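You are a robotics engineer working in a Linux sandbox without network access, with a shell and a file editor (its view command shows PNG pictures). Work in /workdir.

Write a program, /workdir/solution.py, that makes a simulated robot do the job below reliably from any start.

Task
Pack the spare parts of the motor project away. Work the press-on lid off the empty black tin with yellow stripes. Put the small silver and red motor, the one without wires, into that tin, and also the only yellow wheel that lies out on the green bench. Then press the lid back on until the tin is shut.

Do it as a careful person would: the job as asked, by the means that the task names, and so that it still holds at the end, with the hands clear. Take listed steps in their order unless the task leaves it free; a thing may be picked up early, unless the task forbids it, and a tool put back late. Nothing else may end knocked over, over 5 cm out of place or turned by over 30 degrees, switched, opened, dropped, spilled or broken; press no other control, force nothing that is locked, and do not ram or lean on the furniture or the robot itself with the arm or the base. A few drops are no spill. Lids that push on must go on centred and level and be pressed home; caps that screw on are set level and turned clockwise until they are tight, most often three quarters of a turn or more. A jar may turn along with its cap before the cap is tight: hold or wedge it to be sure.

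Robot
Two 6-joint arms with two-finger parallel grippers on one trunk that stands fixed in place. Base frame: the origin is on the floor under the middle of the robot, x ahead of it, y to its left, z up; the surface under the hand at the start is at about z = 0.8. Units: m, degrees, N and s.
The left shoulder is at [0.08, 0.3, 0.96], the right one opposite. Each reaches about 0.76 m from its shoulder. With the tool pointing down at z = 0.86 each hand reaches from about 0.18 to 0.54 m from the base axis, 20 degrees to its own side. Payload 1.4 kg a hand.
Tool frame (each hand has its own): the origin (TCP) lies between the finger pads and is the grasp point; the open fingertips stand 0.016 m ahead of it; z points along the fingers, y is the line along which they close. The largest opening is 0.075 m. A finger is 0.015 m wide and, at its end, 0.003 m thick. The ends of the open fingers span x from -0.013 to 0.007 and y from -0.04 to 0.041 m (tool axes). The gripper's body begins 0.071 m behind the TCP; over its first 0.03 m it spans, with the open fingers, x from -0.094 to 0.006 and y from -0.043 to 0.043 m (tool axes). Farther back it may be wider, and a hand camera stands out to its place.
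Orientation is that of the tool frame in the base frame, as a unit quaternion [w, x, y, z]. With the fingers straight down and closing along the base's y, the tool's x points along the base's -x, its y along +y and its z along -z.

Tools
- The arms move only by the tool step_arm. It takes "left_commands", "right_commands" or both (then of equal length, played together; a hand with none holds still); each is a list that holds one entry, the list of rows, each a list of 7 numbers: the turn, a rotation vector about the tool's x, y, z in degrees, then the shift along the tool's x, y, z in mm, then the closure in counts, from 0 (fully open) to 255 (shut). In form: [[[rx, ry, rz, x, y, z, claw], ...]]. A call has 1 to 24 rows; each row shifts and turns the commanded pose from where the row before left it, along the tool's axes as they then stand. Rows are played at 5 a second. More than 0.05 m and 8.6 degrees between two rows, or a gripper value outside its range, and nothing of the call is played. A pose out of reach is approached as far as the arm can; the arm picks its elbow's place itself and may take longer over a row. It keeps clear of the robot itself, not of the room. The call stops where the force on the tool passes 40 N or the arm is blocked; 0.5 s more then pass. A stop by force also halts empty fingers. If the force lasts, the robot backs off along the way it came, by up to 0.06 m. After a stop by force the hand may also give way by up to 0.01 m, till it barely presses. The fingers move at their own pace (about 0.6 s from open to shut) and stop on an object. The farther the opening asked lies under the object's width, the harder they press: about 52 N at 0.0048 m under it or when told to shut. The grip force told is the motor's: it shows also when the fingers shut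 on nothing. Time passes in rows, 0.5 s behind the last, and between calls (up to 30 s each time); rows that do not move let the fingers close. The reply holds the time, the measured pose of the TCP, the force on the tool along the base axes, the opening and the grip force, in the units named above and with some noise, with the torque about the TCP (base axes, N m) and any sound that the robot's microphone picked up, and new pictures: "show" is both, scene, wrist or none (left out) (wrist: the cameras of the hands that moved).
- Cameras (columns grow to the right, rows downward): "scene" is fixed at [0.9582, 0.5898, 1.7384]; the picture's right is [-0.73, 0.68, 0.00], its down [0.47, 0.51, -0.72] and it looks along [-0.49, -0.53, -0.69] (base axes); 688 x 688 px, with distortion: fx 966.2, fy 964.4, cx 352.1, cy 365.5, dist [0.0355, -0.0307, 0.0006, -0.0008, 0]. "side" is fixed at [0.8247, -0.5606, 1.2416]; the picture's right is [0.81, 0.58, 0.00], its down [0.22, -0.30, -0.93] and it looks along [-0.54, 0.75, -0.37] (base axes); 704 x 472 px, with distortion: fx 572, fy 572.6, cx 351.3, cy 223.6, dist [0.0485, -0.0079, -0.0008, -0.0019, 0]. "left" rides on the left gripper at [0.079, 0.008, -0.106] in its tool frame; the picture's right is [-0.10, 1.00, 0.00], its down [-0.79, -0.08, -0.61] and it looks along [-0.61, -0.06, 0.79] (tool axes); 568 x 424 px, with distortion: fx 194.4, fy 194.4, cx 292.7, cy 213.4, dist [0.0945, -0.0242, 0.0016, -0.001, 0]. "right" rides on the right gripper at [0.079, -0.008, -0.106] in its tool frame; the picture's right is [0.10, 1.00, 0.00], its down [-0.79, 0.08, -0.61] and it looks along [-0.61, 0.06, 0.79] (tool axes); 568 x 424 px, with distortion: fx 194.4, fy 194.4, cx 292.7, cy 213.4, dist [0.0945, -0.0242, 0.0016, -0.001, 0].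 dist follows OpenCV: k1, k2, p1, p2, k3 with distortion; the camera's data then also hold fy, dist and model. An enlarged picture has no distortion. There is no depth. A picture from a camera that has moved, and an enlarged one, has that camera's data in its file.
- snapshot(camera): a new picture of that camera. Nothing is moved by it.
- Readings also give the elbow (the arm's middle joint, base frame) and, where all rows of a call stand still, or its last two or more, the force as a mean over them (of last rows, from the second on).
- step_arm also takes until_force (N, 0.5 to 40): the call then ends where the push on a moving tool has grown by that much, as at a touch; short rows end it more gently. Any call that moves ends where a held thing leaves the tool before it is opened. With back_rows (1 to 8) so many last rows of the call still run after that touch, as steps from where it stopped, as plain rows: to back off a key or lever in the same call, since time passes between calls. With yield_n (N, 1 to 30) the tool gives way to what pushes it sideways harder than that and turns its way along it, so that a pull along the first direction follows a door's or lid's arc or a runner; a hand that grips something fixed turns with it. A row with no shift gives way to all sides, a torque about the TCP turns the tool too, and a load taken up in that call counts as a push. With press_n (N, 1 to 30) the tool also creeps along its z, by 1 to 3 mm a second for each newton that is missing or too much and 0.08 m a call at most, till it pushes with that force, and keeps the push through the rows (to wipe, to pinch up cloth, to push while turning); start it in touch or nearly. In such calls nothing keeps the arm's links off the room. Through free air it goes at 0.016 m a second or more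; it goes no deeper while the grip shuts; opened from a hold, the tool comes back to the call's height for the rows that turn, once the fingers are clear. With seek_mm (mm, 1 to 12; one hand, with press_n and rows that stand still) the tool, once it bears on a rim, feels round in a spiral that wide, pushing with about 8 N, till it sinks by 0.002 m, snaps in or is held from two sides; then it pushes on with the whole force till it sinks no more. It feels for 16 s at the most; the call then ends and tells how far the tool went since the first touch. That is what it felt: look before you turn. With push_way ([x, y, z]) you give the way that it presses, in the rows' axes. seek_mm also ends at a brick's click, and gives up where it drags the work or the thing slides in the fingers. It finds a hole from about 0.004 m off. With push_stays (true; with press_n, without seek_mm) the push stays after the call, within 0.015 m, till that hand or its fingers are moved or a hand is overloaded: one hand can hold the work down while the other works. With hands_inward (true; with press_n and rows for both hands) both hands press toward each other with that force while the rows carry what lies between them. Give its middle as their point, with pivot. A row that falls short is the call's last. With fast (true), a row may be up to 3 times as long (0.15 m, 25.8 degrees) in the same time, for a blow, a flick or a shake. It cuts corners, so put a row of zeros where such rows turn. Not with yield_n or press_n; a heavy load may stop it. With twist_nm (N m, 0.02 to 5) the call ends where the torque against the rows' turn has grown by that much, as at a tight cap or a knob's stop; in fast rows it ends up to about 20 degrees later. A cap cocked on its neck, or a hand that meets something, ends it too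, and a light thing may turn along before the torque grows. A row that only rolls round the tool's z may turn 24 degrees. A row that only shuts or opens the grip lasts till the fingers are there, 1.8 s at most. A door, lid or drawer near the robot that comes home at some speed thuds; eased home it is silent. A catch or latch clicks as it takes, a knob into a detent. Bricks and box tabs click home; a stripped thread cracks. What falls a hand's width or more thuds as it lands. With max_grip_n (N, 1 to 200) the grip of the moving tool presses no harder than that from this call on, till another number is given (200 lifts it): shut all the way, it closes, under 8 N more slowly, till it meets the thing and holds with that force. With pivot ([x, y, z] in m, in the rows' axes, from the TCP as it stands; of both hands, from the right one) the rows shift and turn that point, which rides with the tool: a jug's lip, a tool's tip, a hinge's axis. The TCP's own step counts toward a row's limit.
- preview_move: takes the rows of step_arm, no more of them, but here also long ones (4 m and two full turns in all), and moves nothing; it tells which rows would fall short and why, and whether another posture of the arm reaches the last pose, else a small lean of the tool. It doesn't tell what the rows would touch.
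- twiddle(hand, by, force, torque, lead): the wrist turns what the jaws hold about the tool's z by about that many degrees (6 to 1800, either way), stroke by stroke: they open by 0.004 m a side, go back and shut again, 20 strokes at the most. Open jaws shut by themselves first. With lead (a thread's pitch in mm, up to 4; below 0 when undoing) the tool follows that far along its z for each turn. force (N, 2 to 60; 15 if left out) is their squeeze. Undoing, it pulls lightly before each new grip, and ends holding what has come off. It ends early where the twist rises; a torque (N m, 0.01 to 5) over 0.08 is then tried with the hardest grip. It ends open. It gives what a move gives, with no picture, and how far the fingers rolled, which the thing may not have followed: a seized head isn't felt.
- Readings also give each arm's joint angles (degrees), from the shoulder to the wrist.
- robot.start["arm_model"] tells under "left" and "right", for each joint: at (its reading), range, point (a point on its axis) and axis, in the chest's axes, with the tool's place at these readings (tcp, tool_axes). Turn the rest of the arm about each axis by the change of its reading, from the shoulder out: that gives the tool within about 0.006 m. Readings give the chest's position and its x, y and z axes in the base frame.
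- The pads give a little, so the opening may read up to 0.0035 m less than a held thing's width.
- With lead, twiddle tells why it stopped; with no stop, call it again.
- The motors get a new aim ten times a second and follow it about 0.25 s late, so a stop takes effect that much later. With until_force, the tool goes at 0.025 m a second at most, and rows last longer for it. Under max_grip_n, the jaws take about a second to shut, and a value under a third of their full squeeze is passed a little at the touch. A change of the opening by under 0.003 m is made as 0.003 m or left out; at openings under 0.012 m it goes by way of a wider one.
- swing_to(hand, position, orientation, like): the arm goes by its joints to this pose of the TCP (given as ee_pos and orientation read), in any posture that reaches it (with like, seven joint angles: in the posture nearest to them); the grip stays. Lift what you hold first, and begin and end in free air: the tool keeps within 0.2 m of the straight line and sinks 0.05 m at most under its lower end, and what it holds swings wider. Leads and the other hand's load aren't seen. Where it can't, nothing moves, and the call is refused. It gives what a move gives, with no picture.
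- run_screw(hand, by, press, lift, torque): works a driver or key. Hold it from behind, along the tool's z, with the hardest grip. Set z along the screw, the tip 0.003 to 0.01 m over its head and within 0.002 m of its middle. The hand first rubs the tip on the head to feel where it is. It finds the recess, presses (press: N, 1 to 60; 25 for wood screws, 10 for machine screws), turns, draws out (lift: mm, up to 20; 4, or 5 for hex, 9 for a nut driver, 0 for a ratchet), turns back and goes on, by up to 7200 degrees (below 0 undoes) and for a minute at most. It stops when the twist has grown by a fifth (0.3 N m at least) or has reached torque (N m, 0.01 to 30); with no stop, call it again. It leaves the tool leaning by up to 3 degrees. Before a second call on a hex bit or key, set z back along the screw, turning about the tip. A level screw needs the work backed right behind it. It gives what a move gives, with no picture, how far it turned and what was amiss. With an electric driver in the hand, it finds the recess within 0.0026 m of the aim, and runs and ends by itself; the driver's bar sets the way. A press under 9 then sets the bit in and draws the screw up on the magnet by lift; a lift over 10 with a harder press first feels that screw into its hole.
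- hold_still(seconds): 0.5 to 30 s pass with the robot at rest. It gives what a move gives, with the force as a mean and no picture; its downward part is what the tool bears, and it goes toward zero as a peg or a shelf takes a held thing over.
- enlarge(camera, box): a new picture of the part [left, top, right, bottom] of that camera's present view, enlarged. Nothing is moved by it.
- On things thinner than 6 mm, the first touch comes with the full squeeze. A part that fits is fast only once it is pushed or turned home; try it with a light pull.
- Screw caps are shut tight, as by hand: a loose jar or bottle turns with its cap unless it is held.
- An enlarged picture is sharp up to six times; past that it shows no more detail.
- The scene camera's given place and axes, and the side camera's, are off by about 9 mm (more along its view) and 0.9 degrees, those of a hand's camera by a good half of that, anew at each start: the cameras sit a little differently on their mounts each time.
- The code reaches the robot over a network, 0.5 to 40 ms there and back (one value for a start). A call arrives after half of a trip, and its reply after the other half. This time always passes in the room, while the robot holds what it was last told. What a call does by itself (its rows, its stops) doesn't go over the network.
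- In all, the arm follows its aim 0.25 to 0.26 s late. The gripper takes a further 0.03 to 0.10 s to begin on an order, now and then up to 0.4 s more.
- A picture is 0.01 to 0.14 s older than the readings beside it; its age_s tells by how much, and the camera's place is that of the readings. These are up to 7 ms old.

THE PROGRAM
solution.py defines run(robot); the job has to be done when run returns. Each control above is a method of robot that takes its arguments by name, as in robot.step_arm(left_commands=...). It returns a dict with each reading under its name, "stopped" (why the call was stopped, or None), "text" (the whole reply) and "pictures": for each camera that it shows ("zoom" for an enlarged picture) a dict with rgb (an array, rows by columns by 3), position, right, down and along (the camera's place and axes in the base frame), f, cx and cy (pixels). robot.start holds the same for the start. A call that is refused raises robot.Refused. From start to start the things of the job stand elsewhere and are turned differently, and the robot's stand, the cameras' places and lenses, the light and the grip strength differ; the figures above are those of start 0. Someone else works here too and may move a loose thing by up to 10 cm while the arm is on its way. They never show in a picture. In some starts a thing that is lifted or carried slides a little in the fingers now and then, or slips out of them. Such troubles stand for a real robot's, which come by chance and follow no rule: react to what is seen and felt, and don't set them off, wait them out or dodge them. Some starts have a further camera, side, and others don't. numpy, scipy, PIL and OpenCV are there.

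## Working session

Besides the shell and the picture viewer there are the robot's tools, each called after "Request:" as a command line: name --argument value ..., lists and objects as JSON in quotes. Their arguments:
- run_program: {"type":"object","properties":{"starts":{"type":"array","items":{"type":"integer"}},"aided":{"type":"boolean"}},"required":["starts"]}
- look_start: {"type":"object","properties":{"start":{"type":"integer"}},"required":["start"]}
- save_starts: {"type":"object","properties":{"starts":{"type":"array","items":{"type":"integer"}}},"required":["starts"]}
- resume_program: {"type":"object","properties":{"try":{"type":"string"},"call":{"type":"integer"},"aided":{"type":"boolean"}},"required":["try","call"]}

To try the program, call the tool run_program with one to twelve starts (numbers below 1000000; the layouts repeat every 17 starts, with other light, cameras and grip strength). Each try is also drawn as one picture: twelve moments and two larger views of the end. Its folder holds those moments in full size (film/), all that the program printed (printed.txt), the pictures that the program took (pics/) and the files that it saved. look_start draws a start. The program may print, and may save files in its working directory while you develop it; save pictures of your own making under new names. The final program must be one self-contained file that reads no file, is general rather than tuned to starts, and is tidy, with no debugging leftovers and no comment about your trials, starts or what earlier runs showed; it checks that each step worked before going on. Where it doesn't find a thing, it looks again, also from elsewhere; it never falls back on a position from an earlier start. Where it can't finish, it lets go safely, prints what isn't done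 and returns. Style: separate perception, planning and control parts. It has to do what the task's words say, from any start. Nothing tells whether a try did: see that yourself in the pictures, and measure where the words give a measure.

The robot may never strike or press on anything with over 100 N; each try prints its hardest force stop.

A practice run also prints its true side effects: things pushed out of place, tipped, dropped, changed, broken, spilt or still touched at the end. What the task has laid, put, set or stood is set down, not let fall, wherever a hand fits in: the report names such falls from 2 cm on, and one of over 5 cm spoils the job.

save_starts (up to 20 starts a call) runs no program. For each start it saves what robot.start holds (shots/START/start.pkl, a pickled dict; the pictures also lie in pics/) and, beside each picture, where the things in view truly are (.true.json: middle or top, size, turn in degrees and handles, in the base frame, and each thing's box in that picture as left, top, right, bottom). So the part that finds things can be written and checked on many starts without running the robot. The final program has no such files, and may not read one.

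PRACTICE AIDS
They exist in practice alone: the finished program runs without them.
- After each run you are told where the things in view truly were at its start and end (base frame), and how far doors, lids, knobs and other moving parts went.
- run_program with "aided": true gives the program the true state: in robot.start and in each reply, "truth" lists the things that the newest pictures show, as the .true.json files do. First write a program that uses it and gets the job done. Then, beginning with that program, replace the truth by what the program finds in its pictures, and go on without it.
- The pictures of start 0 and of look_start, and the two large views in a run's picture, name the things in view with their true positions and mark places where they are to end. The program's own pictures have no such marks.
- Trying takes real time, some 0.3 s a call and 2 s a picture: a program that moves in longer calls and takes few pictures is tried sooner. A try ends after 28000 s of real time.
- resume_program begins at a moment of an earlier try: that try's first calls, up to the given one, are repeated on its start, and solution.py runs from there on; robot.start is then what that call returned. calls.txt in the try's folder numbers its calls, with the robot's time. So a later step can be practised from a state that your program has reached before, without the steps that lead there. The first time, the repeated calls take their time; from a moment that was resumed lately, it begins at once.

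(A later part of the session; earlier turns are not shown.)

```bash
cd /workdir; wc -l src/*; cat src/a_head.py src/b_see.py
```

```text
  110 src/a_head.py
  489 src/b_see.py
  151 src/c_plan.py
  220 src/d_ctl.py
  465 src/e_job.py
 1435 total
"""Pack the spare motor and the yellow wheel into the tin, and press its lid back on.

The arms' readings are too rough for this work, so every grip is steered by the hand's own camera,
which is first tied to the fingertips that it sees. Shapes are given in mm, all else in m, N and degrees.
"""
import contextlib
import copy
import itertools
from dataclasses import dataclass
from typing import Callable

import cv2
import numpy as np
from scipy.ndimage import gaussian_filter1d, map_coordinates
from scipy.spatial.transform import Rotation

MM = 1e-3
UP = np.array([0.0, 0.0, 1.0])
BENCH = 0.80


# ---------------------------------------------------------------- geometry

def unit(v):
    v = np.asarray(v, float)
    return v / np.linalg.norm(v, axis=-1, keepdims=True)


def turn(vector):
    return Rotation.from_rotvec(vector).as_matrix()


def turn_vector(matrix):
    return Rotation.from_matrix(matrix).as_rotvec()


def yawed(yaw):
    return turn(UP * np.radians(yaw))


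def upright(axis):
    """The smallest rotation that takes the vertical to `axis`."""
    cross = np.cross(UP, unit(axis))
    sine = np.linalg.norm(cross)
    return np.eye(3) if sine < 1e-9 else turn(cross / sine * np.arctan2(sine, unit(axis)[2]))


def heading(yaw):
    angle = np.radians(yaw)
    return np.stack([np.cos(angle), np.sin(angle), np.zeros_like(angle)], -1)


def bearing(vector):
    return np.degrees(np.arctan2(vector[1], vector[0]))


def apart(a, b):
    """The level distance between points."""
    return np.linalg.norm((np.asarray(a) - b)[..., :2], axis=-1)


def ring(radius, height, count=12):
    """Points of a level circle that is given in mm."""
    return (heading(np.arange(count) * 360 / count) * radius + UP * height) * MM


def bench_grid(x_range, y_range, step):
    x, y = np.meshgrid(np.arange(*x_range, step), np.arange(*y_range, step))
    return np.column_stack([x.ravel(), y.ravel(), np.full(x.size, BENCH)])


@dataclass
class Pose:
    p: np.ndarray
    R: np.ndarray

    def __matmul__(self, other):
        return Pose(self.p + self.R @ other.p, self.R @ other.R)

    def inverse(self):
        return Pose(-self.R.T @ self.p, self.R.T)

    def apply(self, points):
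        return np.asarray(points, float) @ self.R.T + self.p

    def moved(self, shift=(0, 0, 0), spin=(0, 0, 0)):
        return Pose(self.p + np.asarray(shift, float), turn(spin) @ self.R)

    def toward(self, other, share):
        return self.moved((other.p - self.p) * share, turn_vector(other.R @ self.R.T) * share)

    def angle_to(self, other):
        return np.degrees(np.linalg.norm(turn_vector(other.R @ self.R.T)))

    @property
    def axis(self):
        return self.R[:, 2]

    @property
    def lean(self):
        return np.degrees(np.arccos(np.clip(self.R[2, 2], -1, 1)))


IDENTITY = Pose(np.zeros(3), np.eye(3))


def standing(point):
    return Pose(np.array(point, float), np.eye(3))


# ---------------------------------------------------------------- perception: pictures and edge fitting

def given_pose(picture):
    axes = np.column_stack([picture["right"], picture["down"], picture["along"]])
    return Pose(np.array(picture["position"], float), Rotation.from_matrix(axes).as_matrix())


class View:
    """One picture, its camera, and maps of the colours that matter here."""

    def __init__(self, picture, pose=None):
        self.pose = pose or given_pose(picture)
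        self.focal = np.array([picture["f"], picture.get("fy", picture["f"])])
        self.centre = np.array([picture["cx"], picture["cy"]])
        self.dist = np.asarray(picture.get("dist", np.zeros(5)), float)
        self.rgb = picture["rgb"]
        self.size = np.array(self.rgb.shape[1::-1])
        self.hidden = np.zeros(self.rgb.shape[:2], np.uint8)
        red, green, blue = cv2.split(cv2.GaussianBlur(self.rgb.astype(np.float32), (0, 0), 0.8))
        total = red + green + blue + 45
        self.maps = {
            "bench": np.clip((green - np.maximum(red, blue)) / total / 0.2, 0, 1),
            "yellow": np.clip((np.minimum(red, green) - blue - 2 * np.maximum(green - red, 0)) / total / 0.1, 0, 1),
            "red": np.clip((red - green - 1.5 * np.abs(green - blue)) / total / 0.12, 0, 1),
            "warm": (red - blue) / 100,
            "light": total / 500,
        }
        self.maps["green"] = np.clip(self.maps["bench"] * 3 - 0.5, 0, 1)

    def depth(self, points):
        return (np.asarray(points, float) - self.pose.p) @ self.pose.axis

    def project(self, points):
        local = (np.asarray(points, float) - self.pose.p) @ self.pose.R
        depth = np.maximum(local[..., 2], 1e-3)
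        x, y = local[..., 0] / depth, local[..., 1] / depth
        k1, k2, p1, p2, _ = self.dist
        r2 = np.minimum(x * x + y * y, 4.0)
        k = 1 + k1 * r2 + k2 * r2 * r2
        bent = [x * k + 2 * p1 * x * y + p2 * (r2 + 2 * x * x), y * k + p1 * (r2 + 2 * y * y) + 2 * p2 * x * y]
        return np.stack(bent, -1) * self.focal + self.centre

    def ray(self, pixels):
        """Directions in the base frame, scaled to unit depth."""
        flat = (np.asarray(pixels, float).reshape(-1, 1, 2) - self.centre) / self.focal
        xy = cv2.undistortPoints(flat, np.eye(3), self.dist).reshape(np.shape(pixels))
        return np.concatenate([xy, np.ones_like(xy[..., :1])], -1) @ self.pose.R.T

    def on_level(self, pixels, height):
        rays = self.ray(pixels)
        return self.pose.p + rays * ((height - self.pose.p[2]) / rays[..., 2:])

    def scale(self, point):
        """Pixels per metre at a point."""
        return self.focal[0] / max(self.depth(point), 0.02)

    def shows(self, pixels, margin=2):
        inside = np.all((pixels > margin) & (pixels < self.size - 1 - margin), -1)
        column, row = np.moveaxis(np.clip(pixels, 0, self.size - 1).astype(int), -1, 0)
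        return inside & (self.hidden[row, column] == 0)

    def sample(self, name, pixels):
        return map_coordinates(self.maps[name], [pixels[..., 1], pixels[..., 0]], order=1, mode="nearest")

    def colour(self, name, points):
        """A map's value where these points are seen; zero where they are out of sight."""
        pixels = self.project(points)
        return self.sample(name, pixels) * self.shows(pixels)

    def hide(self, solids, margin=0.0):
        """Leave out the pixels that these convex solids may cover."""
        for corners in solids:
            corners = corners[self.depth(corners) > 0.01]
            if len(corners) > 2:
                hull = cv2.convexHull(np.clip(self.project(corners), -2e4, 2e4).astype(np.int32))
                cv2.fillConvexPoly(self.hidden, hull, 1)
                width = min(2 * margin * self.scale(corners.mean(0)), 200)
                cv2.polylines(self.hidden, [hull], True, 1, max(1, int(width)))

    def without(self, solid):
        other = copy.copy(self)
        other.hidden = self.hidden.copy()
        other.hide([solid])
        return other


@dataclass
class Edge:
    """A model edge: points, their tangents, and the way in which the named map rises across it."""
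    name: str
    points: np.ndarray
    tangents: np.ndarray
    rising: np.ndarray
    channel: str
    weight: float = 1.0

    def part(self, keep):
        return Edge(self.name, self.points[keep], self.tangents[keep], self.rising[keep], self.channel, self.weight)


@dataclass
class Fit:
    pose: Pose
    support: dict
    offset: np.ndarray = None

    def share(self, *names):
        """The share of these edges' points that were found where the model has them."""
        found = np.concatenate([self.support.get(name, np.zeros(0)) for name in names])
        return found.mean() if len(found) >= 8 else 0.0

    @property
    def quality(self):
        return np.mean([self.share(name) for name in self.support] or [0.0])


def find_edge(view, pose, edge, reach):
    """Search across a model edge; gives its points, their image normals, where they were found, and how clearly."""
    pixels = view.project(pose.apply(edge.points))
    along = unit(view.project(pose.apply(edge.points + edge.tangents * 1e-4)) - pixels + 1e-12)
    normals = along[:, ::-1] * [1, -1]
    side = np.sum(normals * (view.project(pose.apply(edge.points + edge.rising * 1e-4)) - pixels), 1)
    normals *= np.where(side < 0, -1, 1)[:, None]
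    keep = view.shows(pixels)
    pixels, normals, along = pixels[keep], normals[keep], along[keep]
    steps = np.arange(-int(reach) - 4, int(reach) + 4.1, 0.5)
    line = pixels[:, None] + steps[None, :, None] * normals[:, None]
    profile = np.mean([view.sample(edge.channel, line + k * along[:, None]) for k in (-1.5, 0, 1.5)], 0)
    slope = gaussian_filter1d(profile, 2.0, axis=1, order=1, mode="nearest") * 2
    score = slope * view.shows(line) * np.exp(-0.5 * (steps / (reach + 1)) ** 2) * (np.abs(steps) <= reach)
    rows, best = np.arange(len(pixels)), np.clip(score.argmax(1), 1, len(steps) - 2)
    before, peak, after = (slope[rows, best + k] for k in (-1, 0, 1))
    fine = np.clip(0.5 * (before - after) / np.minimum(before - 2 * peak + after, -1e-9), -1, 1)
    found = pixels + (steps[best] + 0.5 * fine)[:, None] * normals
    clarity = np.clip(peak / 0.05 - 0.3, 0, 1) * (score[rows, best] > 0)
    return edge.points[keep], normals, found, clarity


def fit_model(view, model, guess, slack, reaches=(20, 12, 7, 4, 2.5)):
    """Fit a rigid edge model. `slack` is how far the pose may leave the guess: three shifts and three turns."""
    state, nudges, support = np.zeros(6), np.eye(6) * 1e-5, {}
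    prior = 1 / np.square(slack)
    for reach in reaches:
        pose = guess.moved(state[:3], state[3:])
        edges = [e for e in model(pose.inverse().apply(view.pose.p)) if len(e.points)]
        matches = [find_edge(view, pose, e, reach) for e in edges]
        if sum(len(m[0]) for m in matches) < 12:
            return Fit(pose, {})
        points, normals, found, clarity = (np.concatenate(part) for part in zip(*matches))
        trust = clarity * np.concatenate([np.full(len(m[0]), e.weight) for e, m in zip(edges, matches)])

        def misfit(x):
            return np.sum((view.project(guess.moved(x[:3], x[3:]).apply(points)) - found) * normals, 1)

        for spread in np.geomspace(reach, max(reach / 4, 0.6), 5):
            error = misfit(state)
            jacobian = np.column_stack([(misfit(state + d) - error) / 1e-5 for d in nudges])
            weights = trust / (1 + (error / spread) ** 2) ** 2 / (spread + 1) ** 2
            normal_matrix = jacobian.T @ (jacobian * weights[:, None]) + np.diag(prior)
            state -= np.linalg.solve(normal_matrix, jacobian.T @ (weights * error) + prior * state)
        good = (np.abs(misfit(state)) < max(1.3, 0.3 * MM * view.scale(pose.p))) & (clarity > 0.2)
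        parts = np.split(good, np.cumsum([len(m[0]) for m in matches])[:-1])
        support = {e.name: part for e, part in zip(edges, parts)}
    return Fit(guess.moved(state[:3], state[3:]), support)


def outlines(mask, least):
    contours, _ = cv2.findContours(mask.astype(np.uint8), cv2.RETR_EXTERNAL, cv2.CHAIN_APPROX_NONE)
    return [c[:, 0].astype(np.float32) for c in contours if len(c) >= 8 and cv2.contourArea(c) >= least]


def yellow_discs(view, radius):
    """Where level yellow discs of this radius (mm) would lie; tried at several strengths, since glare pales them."""
    hue, saturation, value = cv2.split(cv2.cvtColor(cv2.GaussianBlur(view.rgb, (0, 0), 0.7), cv2.COLOR_RGB2HSV))
    yellow = (hue >= 13) & (hue <= 37) & (value > 50)
    found = []
    for outline in (c for level in (115, 80, 55, 35) for c in outlines(yellow & (saturation > level), 150)):
        if view.ray(outline)[:, 2].max() > -0.1:
            continue
        level = view.pose.p[2] - 0.1
        flat = (view.on_level(outline, level)[:, :2] / MM).astype(np.float32)
        centre, axes, _ = cv2.fitEllipse(flat)
        filled = cv2.contourArea(flat) / (np.pi / 4 * axes[0] * axes[1] + 1e-9)
        if min(axes) > 0.65 * max(axes) and 0.9 < filled < 1.1:
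            way = np.array([centre[0] * MM, centre[1] * MM, level]) - view.pose.p
            breadth = np.ptp(flat @ unit(np.cross(UP, way) + 1e-9)[:2])
            middle = view.pose.p + way * 2 * radius / breadth
            if all(np.linalg.norm(middle - other) > 0.004 for other in found):
                found.append(middle)
    return found


# ---------------------------------------------------------------- perception: the things and their shapes

SHAPE = dict(dot=[10.86, 73.32], lid=[31.7, 74.5], rim=[36.2, 70.3], band=[35.55, 65.1], foot=[36.33, 5.0],
             flank=[35.6, 0], mouth=[28.92, 66.9], dish=[12.1, 6.6], tyre=[14.88, 5.55], tread=[14.95, 0.55],
             loose_dot=[10.86, 1.8], loose_top=[31.7, 3.0], loose_foot=[31.7, 2.0])


def circle(name, channel, radial, axial=0.0, count=90, weight=1.0):
    """The level circle SHAPE[name]; the map rises `radial` outward and `axial` upward across it."""
    out = heading(np.arange(count) * 360 / count)
    return Edge(name, ring(*SHAPE[name], count), np.cross(UP, out), out * radial + UP * axial, channel, weight)


def far_half(edge, eye, sign=1):
    return edge.part(sign * np.sum((edge.points - eye)[:, :2] * edge.points[:, :2], 1) > 0)


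def in_sight(edge, eye, cylinders):
    """The part of an edge that no upright cylinder (radius, bottom, top) hides from the eye."""
    keep = np.ones(len(edge.points), bool)
    way = eye - edge.points
    for radius, bottom, top in np.array(cylinders) * MM:
        ends = np.sort((np.array([bottom, top]) - edge.points[:, 2:]) / (way[:, 2:] + 1e-12), 1)
        low, high = np.clip(ends, 0, 1).T
        nearest = -np.sum(edge.points[:, :2] * way[:, :2], 1) / np.sum(way[:, :2] ** 2, 1)
        passing = edge.points[:, :2] + np.clip(nearest, low, high)[:, None] * way[:, :2]
        keep &= (high <= low) | (np.linalg.norm(passing, axis=1) > radius)
    return edge.part(keep)


def sight_radius(edge, eye, height):
    """How far from the axis (mm) the lines of sight to an edge pass this height (mm)."""
    return apart(eye + (edge.points - eye) * ((height * MM - eye[2]) / (edge.points[:, 2:] - eye[2])), 0) / MM


def flanks(eye, radius, heights):
    """The two straight outlines of an upright cylinder."""
    spread = np.degrees(np.arccos(min(radius * MM / np.hypot(*eye[:2]), 1.0)))
    out = heading(bearing(eye) + np.repeat([-spread, spread], len(heights)))
    points = (out * radius + np.outer(np.tile(heights, 2), UP)) * MM
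    return Edge("flank", points, np.tile(UP, (len(out), 1)), out, "bench", 0.5)


def tin_body(eye):
    collar = (37.5, 67.0, 71.0)
    return [
        circle("rim", "bench", 1, count=120),
        in_sight(circle("band", "warm", 0, -1), eye, [(35.0, 0, 69.5), (36.6, 68.0, 71.0)]),
        in_sight(circle("foot", "bench", 1, weight=0.5), eye, [(35.6, 4, 69), collar]),
        in_sight(flanks(eye, SHAPE["flank"][0], np.arange(10, 60, 2.0)), eye, [collar]),
    ]


def open_tin(eye):
    mouth = circle("mouth", "warm", -1)
    return tin_body(eye) + [mouth.part(sight_radius(mouth, eye, 71) < 32)]


def shut_tin(eye):
    rim, *rest = tin_body(eye)
    lid = circle("lid", "bench", 1)
    return [in_sight(rim, eye, [(32.5, 71.5, 75.0)]), *rest, lid.part(sight_radius(lid, eye, 70) > 37.2),
            circle("dot", "warm", -1, count=60, weight=2.0)]


def loose_lid(eye):
    return [circle("loose_dot", "warm", -1, count=60, weight=2.0),
            far_half(circle("loose_top", "bench", 1), eye), far_half(circle("loose_foot", "bench", 1), eye, -1)]


def wheel(eye):
    return [circle("dish", "light", -1, count=60, weight=2.0),
            far_half(circle("tyre", "bench", 1), eye), far_half(circle("tread", "bench", 1), eye, -1)]


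def lid_dot(_eye):
    return [circle("dot", "warm", -1, count=60)]


def fits_from(view, model, guesses, disc, lean=0.06):
    """Fits that start from the yellow discs near the first guess and from the guesses, best first."""
    radius, height = SHAPE[disc]
    discs = [Pose(middle - guesses[0].axis * height * MM, guesses[0].R) for middle in yellow_discs(view, radius)]
    seeds = [d for d in discs if np.linalg.norm(d.p - guesses[0].p) < 0.06][:2] + guesses
    fits = [fit_model(view, model, seed, [0.015] * 3 + [lean, lean, 1e-4]) for seed in seeds]
    return sorted((f for f in fits if f.pose.angle_to(guesses[0]) < 4 * np.degrees(lean)), key=lambda f: -f.quality)


def lid_on_tin(view, guesses):
    """The tin and a lid that lies on it, each fitted by itself; the fit's `offset` is the lid's from its home."""
    for dot in fits_from(view, lid_dot, guesses, "dot", 0.02)[:1]:
        if dot.share("dot") > 0.7:
            beside = view.without(dot.pose.apply(np.vstack([ring(32.5, z, 24) for z in (71.5, 75)])))
            fits = [fit_model(beside, tin_body, guess, [0.015] * 3 + [0.03, 0.03, 1e-4]) for guess in guesses + [dot.pose]]
            body = max(fits, key=lambda f: f.quality)
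            offset = dot.pose.p - body.pose.p
            if body.share("band") > 0.5 and body.share("rim", "foot") > 0.4 and apart(offset, 0) < 0.036 and abs(offset[2]) < 0.008:
                return Fit(body.pose, {**body.support, **dot.support}, offset)
    return None


def inspect_tin(view, guesses):
    """The tin; its fit has an `offset` if the lid is on it, and none if it is open."""
    for fit in fits_from(view, shut_tin, guesses, "dot"):
        if fit.share("dot") > 0.7 and fit.share("rim") > 0.45 and fit.share("band", "flank") > 0.3:
            parts = lid_on_tin(view, [fit.pose])
            if parts and np.linalg.norm(parts.offset) > 0.001:
                return parts
            return Fit(fit.pose, fit.support, parts.offset if parts else np.zeros(3))
    for fit in fits_from(view, open_tin, guesses, "mouth"):
        hidden = len(fit.support.get("mouth", ())) < 25
        if fit.share("rim") > 0.45 and (fit.share("mouth") > 0.5 or hidden and fit.share("band") > 0.5):
            return fit
    return lid_on_tin(view, guesses)


def inspect_lid(view, guesses):
    fits = fits_from(view, loose_lid, guesses, "loose_dot", 0.1)
    return next((f for f in fits if f.share("loose_dot") > 0.6 and f.share("loose_top", "loose_foot") > 0.3), None)


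def inspect_wheel(view, guesses):
    for fit in fits_from(view, wheel, guesses, "dish"):
        dish, tyre = (view.colour("warm", fit.pose.apply(ring(r, 6))).mean() for r in (9, 13.4))
        if fit.share("dish") > 0.6 and fit.share("tyre", "tread") > 0.4 and dish > tyre + 0.1:
            return fit
    return None


def motor_slice(x):
    """The motor's cross-section, a circle with two flats; its x runs from the shaft to the red cap."""
    angles = np.radians([-50, -25, 0, 25, 50, 130, 155, 180, 205, 230])
    return np.column_stack([np.full(10, x), 10 * np.cos(angles), 7.6 + 10 * np.sin(angles)]) * MM


MOTOR_CAN = np.vstack([motor_slice(-12.5), motor_slice(7.5)])
MOTOR_CAP = np.vstack([motor_slice(7.5), motor_slice(12.5)])


def inspect_motor(view, guesses):
    """Match the motor's red cap and bare metal top as regions; its sides only mirror the bench."""
    return max(filter(None, (match_motor(view, guess) for guess in guesses)), key=lambda f: f.quality, default=None)


def match_motor(view, guess):
    pixels, zoom = 96, 1.3 / MM / view.scale(guess.p)
    corner = view.project(guess.p + UP * 0.008) - pixels / 2 / zoom
    warp = np.array([[zoom, 0, -zoom * corner[0]], [0, zoom, -zoom * corner[1]]])
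    seen = 1 - view.hidden.astype(np.float32)
    red, metal = (cv2.warpAffine(m * seen, warp, (pixels, pixels))
                  for m in (view.maps["red"], (1 - view.maps["green"]) * (1 - view.maps["red"])))
    if red.sum() < 25:
        return None

    def region(pose, corners):
        hull = cv2.convexHull(((view.project(pose.apply(corners)) - corner) * zoom * 16).astype(np.int32))
        return cv2.fillConvexPoly(np.zeros((pixels, pixels), np.uint8), hull, 255, cv2.LINE_AA, 4) / np.float32(255)

    def overlaps(pose):
        cap, top = region(pose, MOTOR_CAP), region(pose, MOTOR_CAN[MOTOR_CAN[:, 2] > 0.015])
        can = region(pose, MOTOR_CAN)
        if pose.inverse().apply(view.pose.p)[0] < 0.0075:
            cap = cap * (1 - can)
        return (np.minimum(cap, red).sum() / np.maximum(cap, red).sum(),
                (top * metal).sum() / (top.sum() + 1), (can * metal).sum() / (metal.sum() + 1))

    def score(pose):
        return np.dot(overlaps(pose), [2, 1, 0.5]) - 0.05 * ((pose.p[2] - guess.p[2]) / 0.015) ** 2

    patch = np.array([red.sum(0), red.sum(1)]) @ np.arange(pixels) / red.sum() / zoom + corner
    cap = view.on_level(patch, guess.p[2] + 0.012) - UP * 0.012
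    best = max((Pose(cap - heading(yaw) * 0.010, yawed(yaw)) for yaw in range(0, 360, 15)), key=score)
    away = unit(cap - view.pose.p) * 4
    level = score(best)
    for step in np.array([2, 1, 0.5, 0.25]) * MM:
        for _ in range(8):
            arm = best.R[:, 0] * 0.010
            moves = [(way * step, 0 * UP) for way in (best.R[:, 0], best.R[:, 1], away)]
            moves += [(-np.cross(UP, arm) * step * 60, UP * step * 60), (0 * UP, UP * step * 60)]
            trials = [best.moved(sign * shift, sign * spin) for shift, spin in moves for sign in (-1, 1)]
            scores = [score(trial) for trial in trials]
            if max(scores) <= level:
                break
            best, level = trials[np.argmax(scores)], max(scores)
    cap, top, alone = overlaps(best)
    fit = Fit(best, {"cap": np.full(8, cap), "top": np.full(8, top), "alone": np.full(8, alone)})
    return fit if cap > 0.5 and top > 0.55 and (alone > 0.4 or cap > 0.7) else None


@dataclass(frozen=True)
class Kind:
    """A thing of the job. `marks` are circles that bear its colour, `body` circles that lie within its outline."""
    name: str
    radius: float
    height: float
    colour: str
    marks: tuple
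    body: tuple
    inspect: Callable

    @property
    def middle(self):
        return UP * self.height / 2

    @property
    def bound(self):
        return np.hypot(self.radius, self.height / 2)


TIN = Kind("tin", 0.0365, 0.075, "yellow", ((4, 72), (36, 63)), ((30, 72), (30, 38), (30, 8)), inspect_tin)
LID = Kind("lid", 0.0355, 0.004, "yellow", ((4, 2),), ((14, 2), (26, 2)), inspect_lid)
WHEEL = Kind("wheel", 0.015, 0.007, "yellow", ((5, 6),), ((6, 6), (12, 5)), inspect_wheel)
MOTOR = Kind("motor", 0.017, 0.016, "red", ((10, 13),), ((3, 15),), inspect_motor)


def candidates(view, kind, places, count):
    """Those of the places where this picture most looks like the thing, best first."""
    places = places[view.shows(view.project(places + kind.middle))]
    marks = np.sort(view.colour(kind.colour, places[:, None] + np.vstack([ring(*m) for m in kind.marks])), 1)
    mark = marks[:, -2:].mean(1)
    places, mark = places[mark > 0.1], mark[mark > 0.1]
    body = view.project(places[:, None] + np.vstack([ring(*b) for b in kind.body]))
    solid = np.mean((1 - view.sample("green", body)) * np.where(view.shows(body), 1, 0.5), 1)
    sight = unit(places + kind.middle - view.pose.p)
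    across = unit(np.cross(sight, UP) + 1e-9)
    halo = ring((kind.bound + 0.008) / MM, 0, 16)[:, :2] @ np.stack([across, np.cross(sight, across)], 1)
    free = view.colour("green", (places + kind.middle)[:, None] + halo).mean(1)
    score = np.sqrt(mark) * solid ** 2 * free
    found = []
    while len(found) < count and score.max(initial=0) > 0.12:
        found.append(standing(places[score.argmax()]))
        score[apart(places, found[-1].p) < kind.bound + 0.01] = 0
    return found


def recognise(view, kind, guess):
    """The thing's fit in a close view of about the right place, or None."""
    span = (-kind.bound - 0.015, kind.bound + 0.015)
    places = bench_grid(span, span, 0.002) - UP * BENCH + guess.p
    others = [c for c in candidates(view, kind, places, 1) if apart(c.p, guess.p) > 0.002]
    return kind.inspect(view, [guess] + others)


def looks_bare(view, places, radius):
    """For each place, whether the bench is seen bare this far round it."""
    disc = np.vstack([ring(r, 0, int(r) + 1) for r in np.arange(0, radius / MM + 1, 6)])
    return (view.colour("green", places[:, None] + disc) > 0.3).mean(1) > 0.99


# ---------------------------------------------------------------- perception: the hand's own fingers

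TIP = np.array([0.0, 0.0, 0.016])
FINGER_SECTIONS = ((0, -5, 2.7), (24, -31, 7), (43, -51, 14), (55, -72, 19), (62, -95, 21))


def finger_solids(width):
    """Each finger's corners in the tool frame, from its sections (back from the tip, far edge, thickness)."""
    return [np.array([[x, side * (width / MM / 2 + y), 16 - back] for back, far, thick in FINGER_SECTIONS
                      for x in (6, far) for y in (0, thick)]) * MM for side in (-1, 1)]


def fingertips(width):
    def model(_eye):
        back, edges = np.arange(2.0, 20.0, 0.75), []
        for name, side in (("minus", -1), ("plus", 1)):
            outer = [[6.0, side * (width / MM / 2 + 2.67 + 0.18 * b), 16 - b] for b in back]
            apex = [[6.0, side * (width / MM / 2 + y), 15.6] for y in np.linspace(1.3, 1.9, 8)]
            edges += [Edge(name, np.array(outer) * MM, np.tile([0, side * 0.18, -1.0], (len(outer), 1)),
                           np.tile([0, side, 0.0], (len(outer), 1)), "bench"),
                      Edge(name + " tip", np.array(apex) * MM, np.tile([0, 1.0, 0], (8, 1)), np.tile(UP, (8, 1)), "bench")]
        return edges
    return model


def find_fingertips(view, tool, width):
    """The tool's pose as this hand's camera sees it against the bench, or None."""
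    grid = np.stack(np.meshgrid(*[np.arange(-45, 46)] * 2), -1).reshape(-1, 2)
    rays = []
    for side in (-1, 1):
        y = side * (width / MM / 2 + np.array([1.6, 2.0, 2.4, 2.8, 3.5, 1.6, 3.8, 4.4, 5.0, 6.2, -1.0]))
        z = [14.8, 13.0, 10.0, 6.0, 0.0, 17.2, 15.0, 11.0, 7.0, 0.0, 16.5]
        probes = view.project(tool.apply(np.column_stack([np.full(11, 6.0), y, z]) * MM))
        bench = np.minimum(view.sample("bench", probes[None] + grid[:, None]), 0.6)
        best = np.argmax(bench @ [-2, -1, -1, -1, -1, 2, 1, 1, 1, 0.5, 0.5])
        rays.append(unit(view.ray(probes[0] + grid[best])))
    normal = unit(np.cross(*rays))
    across = unit(tool.R[:, 1] - normal * (normal @ tool.R[:, 1]))
    axes = turn(np.cross(tool.R[:, 1], across)) @ tool.R
    feet = [ray / np.linalg.norm(ray - across * (ray @ across)) for ray in rays]
    distance = (width + 3.2 * MM) / max((feet[1] - feet[0]) @ across, 1e-3)
    middle = view.pose.p + distance * (feet[0] + feet[1]) / 2
    guess = Pose(middle - axes @ np.array([6.0, 0, 14.8]) * MM, axes)
    fit = fit_model(view, fingertips(width), guess, [0.01] * 3 + [0.005] * 3, (7, 4, 2.5))
    trusted = all(fit.share(name) > 0.6 for name in ("minus", "plus", "minus tip", "plus tip"))
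    return fit.pose if trusted and np.linalg.norm(fit.pose.p - tool.p) < 0.02 else None
```

```bash
cd /workdir; cat src/c_plan.py src/d_ctl.py
```

```text
# ---------------------------------------------------------------- planning

HOVER = 0.115
TIN_TOP = 0.071
ANY_YAW = tuple((yaw, 0) for yaw in range(-180, 180, 10))
LENGTHWISE = tuple((yaw + off, 0.4 * abs(off)) for yaw in (0, 180) for off in (0, -10, 10, -20, 20))


class Links:
    """One arm's kinematics. Joints, in radians: swivel, shoulder, elbow, wrist pitch, wrist yaw, roll."""
    REACH_OUT, UPPER, LOWER, WRIST, HAND, CRANK = 0.02, 0.264, 0.2522, 0.074, 0.1662, 0.044

    def __init__(self, base):
        self.base = np.array(base, float)

    def forward(self, joints):
        """The tool's pose, and its Jacobian (shift, turn)."""
        swivel, shoulder, elbow, pitch, yaw, roll = joints
        out = heading(np.degrees(swivel))
        across = np.cross(UP, out)
        upper, lower, wrist = (np.sin(a) * out + np.cos(a) * UP for a in np.cumsum([shoulder, elbow, pitch]))
        pivots = self.base + np.cumsum([0 * UP, self.REACH_OUT * out, self.UPPER * upper, self.LOWER * lower,
                                        self.WRIST * wrist, 0 * UP], 0)
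        z = np.cos(yaw) * wrist + np.sin(yaw) * across
        yaw_axis = np.cross(wrist, across)
        x = -turn(-z * roll) @ yaw_axis
        tcp = pivots[-1] + self.HAND * z + self.CRANK * x
        axes = np.array([UP, across, across, across, yaw_axis, -z])
        return Pose(tcp, np.column_stack([x, np.cross(z, x), z])), np.hstack([np.cross(axes, tcp - pivots), axes]).T

    def solve(self, pose):
        """The joints for a tool pose; beyond reach, those of the stretched arm."""
        x, _, z = pose.R.T
        wrist = pose.p - self.HAND * z - self.CRANK * x - self.base
        swivel = np.arctan2(wrist[1], wrist[0])
        out = np.array([np.cos(swivel), np.sin(swivel), 0])
        slope = np.arctan2(z @ out, z[2]) % (2 * np.pi)
        yaw_axis = np.sin(slope) * UP - np.cos(slope) * out
        radius = wrist @ out - self.REACH_OUT - self.WRIST * np.sin(slope)
        height = wrist[2] - self.WRIST * np.cos(slope)
        bend = (radius ** 2 + height ** 2 - self.UPPER ** 2 - self.LOWER ** 2) / (2 * self.UPPER * self.LOWER)
        elbow = np.arccos(np.clip(bend, -1, 1))
        shoulder = np.arctan2(radius, height) - np.arctan2(self.LOWER * np.sin(elbow), self.UPPER + self.LOWER * np.cos(elbow))
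        yaw = np.arcsin(z[1] * out[0] - z[0] * out[1])
        roll = np.arctan2(np.cross(yaw_axis, x) @ z, -yaw_axis @ x)
        return np.array([swivel, shoulder, elbow, slope - shoulder - elbow, yaw, roll])

    def margin(self, pose):
        """Degrees to spare before a joint's limit, or before the arm is too straight to be steered."""
        _, _, elbow, pitch, yaw, roll = np.degrees(self.solve(pose))
        return min(86 - abs(pitch - 13.75), 78 - abs(yaw), 114 - abs(roll), 0.7 * (elbow - 25), 158 - elbow)


def on_bench(thing):
    return Pose(np.array([*thing.p[:2], BENCH]), thing.R)


def tool_axes(yaw, tilt):
    """Fingers down, leaning by `tilt` toward the heading `yaw`; the hand's camera trails behind them."""
    return Rotation.from_euler("yz", [-tilt, yaw], degrees=True).as_matrix() @ np.diag([-1.0, 1, -1])


@dataclass
class Stance:
    """How a hand stands to a thing, in the thing's own frame."""
    yaw: float
    tilt: float
    ahead: float = 0.0
    merit: float = 0.0

    def over(self, thing, height):
        """The tool's pose with the fingertips this high over the thing's foot, and `ahead` of its middle."""
        axes = tool_axes(self.yaw, self.tilt)
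        return thing @ Pose(heading(self.yaw) * self.ahead + UP * height - axes @ TIP, axes)

    @property
    def heel(self):
        """How far the lowest corner of the fingertips lies under their middle."""
        return 0.006 * abs(np.sin(np.radians(self.tilt)))


CAMERA = np.array([0.079, 0.0, -0.106])


def finger_points(width):
    sections = np.array(FINGER_SECTIONS)
    points = []
    for back in np.arange(0, 63, 2.0):
        far, thick = (np.interp(back, sections[:, 0], sections[:, k]) for k in (1, 2))
        points += [[x, side * (width / MM / 2 + y), 16 - back]
                   for x in np.linspace(far, 6, 5) for y in (0, thick) for side in (-1, 1)]
    return np.array(points) * MM


def hand_points(width):
    """Points on the fingers, the gripper's body, the camera and its line of sight, in the tool frame."""
    body = itertools.product(np.linspace(-0.095, 0.006, 5), np.linspace(-0.043, 0.043, 4), [-0.066])
    camera = CAMERA + np.array(list(itertools.product([-0.02, 0.02], repeat=3)))
    return np.vstack([finger_points(width), list(body), camera, np.linspace(TIP, CAMERA, 14)])


def clearance(points, obstacles):
    """The least distance from the points to upright things, given as (kind, pose)."""
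    gaps = [np.maximum(apart(points, pose.p) - kind.radius, points[:, 2] - BENCH - kind.height).min()
            for kind, pose in obstacles]
    return min(gaps, default=1.0)


def choose_stance(links, thing, height, tilts, yaws=ANY_YAW, width=0.075, obstacles=(), ahead=0.0):
    """The stance with most room for the joints and the hand, or None.

    The first tilt is the one preferred; each yaw comes with a cost.
    """
    thing = on_bench(thing)
    points, best = hand_points(width), None
    outward = unit((thing.p - links.base) * [1, 1, 0])
    for (yaw, cost), tilt in itertools.product(yaws, tilts):
        stance = Stance(yaw, tilt, ahead)
        low = stance.over(thing, height)
        margin = min(links.margin(low), links.margin(stance.over(thing, HOVER)))
        if margin < 0:
            continue
        room = clearance(low.apply(points), obstacles)
        stance.merit = (min(margin, 18) + min(room / MM, 25) - 0.6 * abs(tilt - tilts[0]) - cost
                        + 3 * outward @ thing.R @ heading(yaw))
        if room > 0.003 and (best is None or stance.merit > best.merit):
            best = stance
    return best


def deepest_entry(tilt, width, mouth=0.031):
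    """How deep fingers this wide apart get into the tin, and how far past its middle their tips then are."""
    points = (finger_points(width) - TIP) @ tool_axes(0, tilt).T
    for depth in np.arange(0.060, 0.010, -0.001):
        inside = points[points[:, 2] < depth]
        ahead = min(np.arange(-0.008, 0.0081, 0.001), key=lambda x: apart(inside, [-x, 0, 0]).max())
        if apart(inside, [-ahead, 0, 0]).max() < mouth:
            return depth, ahead
    return 0.010, 0.0


def rank_spots(near, obstacles, bases, room):
    """Places on the bench with this much room round them and in easy reach from these shoulders, nearest first."""
    spots = bench_grid((0.28, 0.56), (-0.42, 0.43), 0.02)
    for kind, pose in obstacles:
        spots = spots[apart(spots, pose.p) > kind.radius + room]
    for base in bases:
        spots = spots[(apart(spots, base) > 0.29) & (apart(spots, base) < 0.50)]
    return spots[np.argsort(apart(spots, near) + np.max([apart(spots, base) for base in bases], 0))]


# ---------------------------------------------------------------- control

class Setback(Exception):
    """Something did not go as planned; the step is to be taken up afresh."""


def close_up(robot, camera, view, point, half):
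    """An enlarged picture of what lies within `half` of a point, or None if that is outside the view."""
    pixel = view.project(point)
    if view.depth(point) < 0.03 or np.any(pixel < 0) or np.any(pixel > view.size):
        return None
    span = np.minimum(half * view.scale(point) / view.size.min(), 0.5) * view.size
    corner = np.clip(pixel - span, 0, view.size - 2 * span)
    return robot.enlarge(camera=camera, box=[int(v) for v in (*corner, *(corner + 2 * span))])["pictures"]["zoom"]


def within(along, across, up, roll=1.0):
    """How closely a hand is to be placed: mm along the grip, across it and upward, and degrees between its fingers' heights."""
    return np.array([along * MM, across * MM, up * MM, *np.radians([roll, 1.3, 1.5])])


class Arm:
    """One arm with its gripper and camera.

    The joints are soft and stick, so each is aimed beyond its goal: by its `PLAY` in the way that it
    last went, by a learnt `trim` for its sag, and by what it takes to push with a wanted force.
    """
    PLAY = np.radians([0.1, 0.45, 0.17, 0.15, 0.1, 0.1])
    MOST_TRIM = np.radians([1.5, 2.0, 2.0, 3.0, 3.0, 3.0])
    STIFFNESS = np.array([80.0, 80.0, 80.0, 10.0, 10.0, 10.0])
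    FULL_WIDTH = 0.075

    def __init__(self, robot, side):
        self.robot, self.side, self.reply = robot, side, robot.start
        self.outward = 1 if side == "left" else -1
        self.links = Links(np.array(robot.start["chest position"]) + [0.06, 0.3 * self.outward, 0])
        self.skew = IDENTITY
        self.mount = IDENTITY
        self.trim = np.zeros(6)
        self.claw = 0
        self.sounds = ""
        self.load, self.load_pose = None, IDENTITY
        self._restart_from_reading()
        picture = robot.snapshot(camera=side)["pictures"][side]
        self.lens = View(picture)
        self.eye = self.reading.inverse() @ given_pose(picture)

    # -- readings

    @property
    def reading(self):
        w, x, y, z = self.reply[self.side + "_orientation"]
        return Pose(np.array(self.reply[self.side + "_ee_pos"], float), Rotation.from_quat([x, y, z, w]).as_matrix())

    @property
    def pose(self):
        """The tool's pose, with the lean taken out that level things have shown its reading to have."""
        return self.reading @ self.skew

    @property
    def tip(self):
        return self.pose.apply(TIP)

    @property
    def width(self):
        return self.reply[self.side + "_width"]

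    # -- motion

    def _restart_from_reading(self):
        self.aim = self.reading
        self.joints = self.links.solve(self.aim)
        self.wanted, self.sense = self.joints, np.zeros(6)

    def _solve(self, pose):
        return self.links.solve(pose @ self.skew.inverse())

    def _rows_to(self, target):
        count = int(max(np.linalg.norm(target.p - self.aim.p) / 0.045, self.aim.angle_to(target) / 8)) + 1
        poses = [self.aim.toward(target, k / count) for k in range(count + 1)]
        self.aim = target
        steps = [a.inverse() @ b for a, b in zip(poses, poses[1:])]
        return [[*np.degrees(turn_vector(s.R)).tolist(), *(s.p / MM).tolist(), self.claw] for s in steps]

    def _send(self, rows, **options):
        for first in range(0, len(rows), 24):
            self.reply = self.robot.step_arm(**{self.side + "_commands": [rows[first:first + 24]]}, **options)
            self.sounds += str(self.reply.get("heard") or "")
            head = self.reply["text"].split("time_s")[0].strip()  #D
            if head: dbg("TEXT", head[:300])  #D
            if self.reply["stopped"]:
                self._restart_from_reading()
                raise Setback(f"the {self.side} arm was stopped: {self.reply['stopped']}")

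    def _follow(self, path, pushes=None):
        rows = []
        for joints, push in zip(path, pushes if pushes is not None else np.zeros(len(path))):
            wanted = joints + self.trim - self.links.forward(joints)[1][2] * push / self.STIFFNESS
            self.sense = np.where(np.abs(wanted - self.wanted) > 2e-4, np.sign(wanted - self.wanted), self.sense)
            self.joints, self.wanted = joints, wanted
            rows += self._rows_to(self.links.forward(wanted + self.PLAY * self.sense)[0])
        self._send(rows)

    def travel(self, target):
        """Go by the joints, easing in and out, through free air."""
        start, end = self.joints, self._solve(target)
        count = int(max(np.linalg.norm(target.p - self.pose.p) / 0.022, np.degrees(np.abs(end - start)).max() / 4)) + 2
        self._follow([start + (end - start) * (1 - np.cos(np.pi * k / count)) / 2 for k in range(1, count + 1)])

    def slide(self, target, step=0.010):
        """Go in a straight line."""
        start = self.links.forward(self.joints)[0] @ self.skew
        count = int(max(np.linalg.norm(target.p - start.p) / step, start.angle_to(target) / 4)) + 1
        self._follow([self._solve(start.toward(target, k / count)) for k in range(1, count + 1)])

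    def miss(self, target):
        """What the fingertips lack to the target, as shifts and turns along the grip, across it and upward; and those axes."""
        across = unit(target.R[:, 1] * [1, 1, 0])
        axes = np.kron(np.eye(2), [np.cross(across, UP), across, UP])
        return axes @ [*(target.apply(TIP) - self.tip), *turn_vector(target.R @ self.pose.R.T)], axes

    def place(self, target, tolerance):
        """Go in a straight line through free air, and correct until the reading agrees.

        The shoulder sticks most, so the last corrections are left to the other joints.
        """
        self.slide(target)
        for k in range(12):
            error, axes = self.miss(target)
            if np.all(np.abs(error) < tolerance):
                break
            jacobian = self.links.forward(self.joints)[1]
            jacobian[:3] += np.cross(jacobian[3:].T, target.R @ TIP).T
            effect = axes @ jacobian / tolerance[:, None]
            for stays in (1, []):
                usable = effect.copy()
                usable[:, stays] = 0
                change = np.linalg.lstsq(usable, error / tolerance, rcond=None)[0]
                if np.abs(usable @ change - error / tolerance).max() < 0.7:
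                    break
            change[np.abs(effect * change).max(0) < 0.4] = 0
            self.trim = np.clip(self.trim + 0.7 * change, -self.MOST_TRIM, self.MOST_TRIM)
            self._follow([self.joints])
        STATS.append((k, np.abs(self.miss(target)[0] / tolerance).max(), 1))  #D

    def rise(self, height=HOVER, step=0.012):
        """Lift the fingertips straight up to this height over the bench, or as near to it as is within reach."""
        for lift in np.arange(BENCH + height - self.tip[2], 0.003, -0.005):
            target = self.pose.moved(UP * lift)
            if self.links.margin(target) > -10:
                return self.slide(target, step)

    def touch_down(self, target, reach=0.016):
        """Sink to the target and up to `reach` beyond, until the hand stops following; gives the fingertips' height."""
        heights = []
        trace = []  #D
        for depth in np.arange(0.0, reach + 0.0121, 0.003):
            goal = target.moved(-UP * depth)
            self.slide(goal, 0.004)
            heights.append(self.tip[2])
            trace.append((self.tip - target.apply(TIP)) / MM)  #D
            if len(heights) > 2 and heights[-3] - heights[-1] < 0.001 and self.pose.p[2] - goal.p[2] > 0.007:
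                self.slide(target.moved(UP * (self.pose.p[2] - target.p[2] - 0.003)))
                dbg("    touch z", np.array(trace)[:, 2].round(1), "xy", trace[0][:2].round(1), trace[-1][:2].round(1), "eased", ((self.tip - target.apply(TIP)) / MM).round(1))  #D
                return self.tip[2]
        dbg("    touch z", np.array(trace)[:, 2].round(1))  #D
        raise Setback("the hand met nothing where it should have")

    def push_down(self, force):
        """Bear straight down on what the fingertips stand on."""
        self._follow([self.joints] * 5, [force * 0.6, force * 0.8, force, force, force])

    def grip(self, width, force=200):
        self.claw = int(np.clip(round(255 * (1 - width / self.FULL_WIDTH)), 0, 255))
        self._send([[0, 0, 0, 0, 0, 0, self.claw]] * 3, max_grip_n=force)

    # -- the camera

    @property
    def camera(self):
        return (self.pose @ self.eye @ self.mount).p

    def _view(self, picture):
        view = View(picture, self.pose @ self.reading.inverse() @ given_pose(picture) @ self.mount)
        view.hide([self.pose.apply(solid) for solid in finger_solids(self.width)], 0.001)
        return view

    def hide_load(self, view):
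        if self.load:
            radius, height = self.load.radius / MM, self.load.height / MM
            view.hide([(self.pose @ self.load_pose).apply(np.vstack([ring(radius, -2, 24), ring(radius, height, 24)]))])

    def _enlarge(self, point, half):
        self.lens.pose = self.pose @ self.eye @ self.mount
        return close_up(self.robot, self.side, self.lens, point, half)

    def wide_view(self):
        return self._view(self.robot.snapshot(camera=self.side)["pictures"][self.side])

    def close_view(self, point, half):
        picture = self._enlarge(point, half)
        return picture and self._view(picture)

    def calibrate(self):
        """Tie the camera to the fingertips; they have to be open, with bare bench behind them."""
        self.mount = IDENTITY
        view = View(self._enlarge(self.pose.apply([0.006, 0, 0.005]), 0.04))
        seen = find_fingertips(view, self.reading, self.width)
        if seen is not None:
            self.mount = view.pose.inverse() @ self.reading @ seen.inverse() @ view.pose
        dbg("calibrate", self.side, seen is not None and (self.mount.p / MM).round(1), np.degrees(turn_vector(self.mount.R)))  #D
        return seen is not None

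    def level_by(self, thing):
        """Correct the tool's lean by a thing that is known to stand level; gives that thing's corrected pose."""
        before = self.pose
        self.skew = Pose(np.zeros(3), self.reading.R.T @ upright(thing.axis).T @ before.R)
        return self.pose @ before.inverse() @ thing
```

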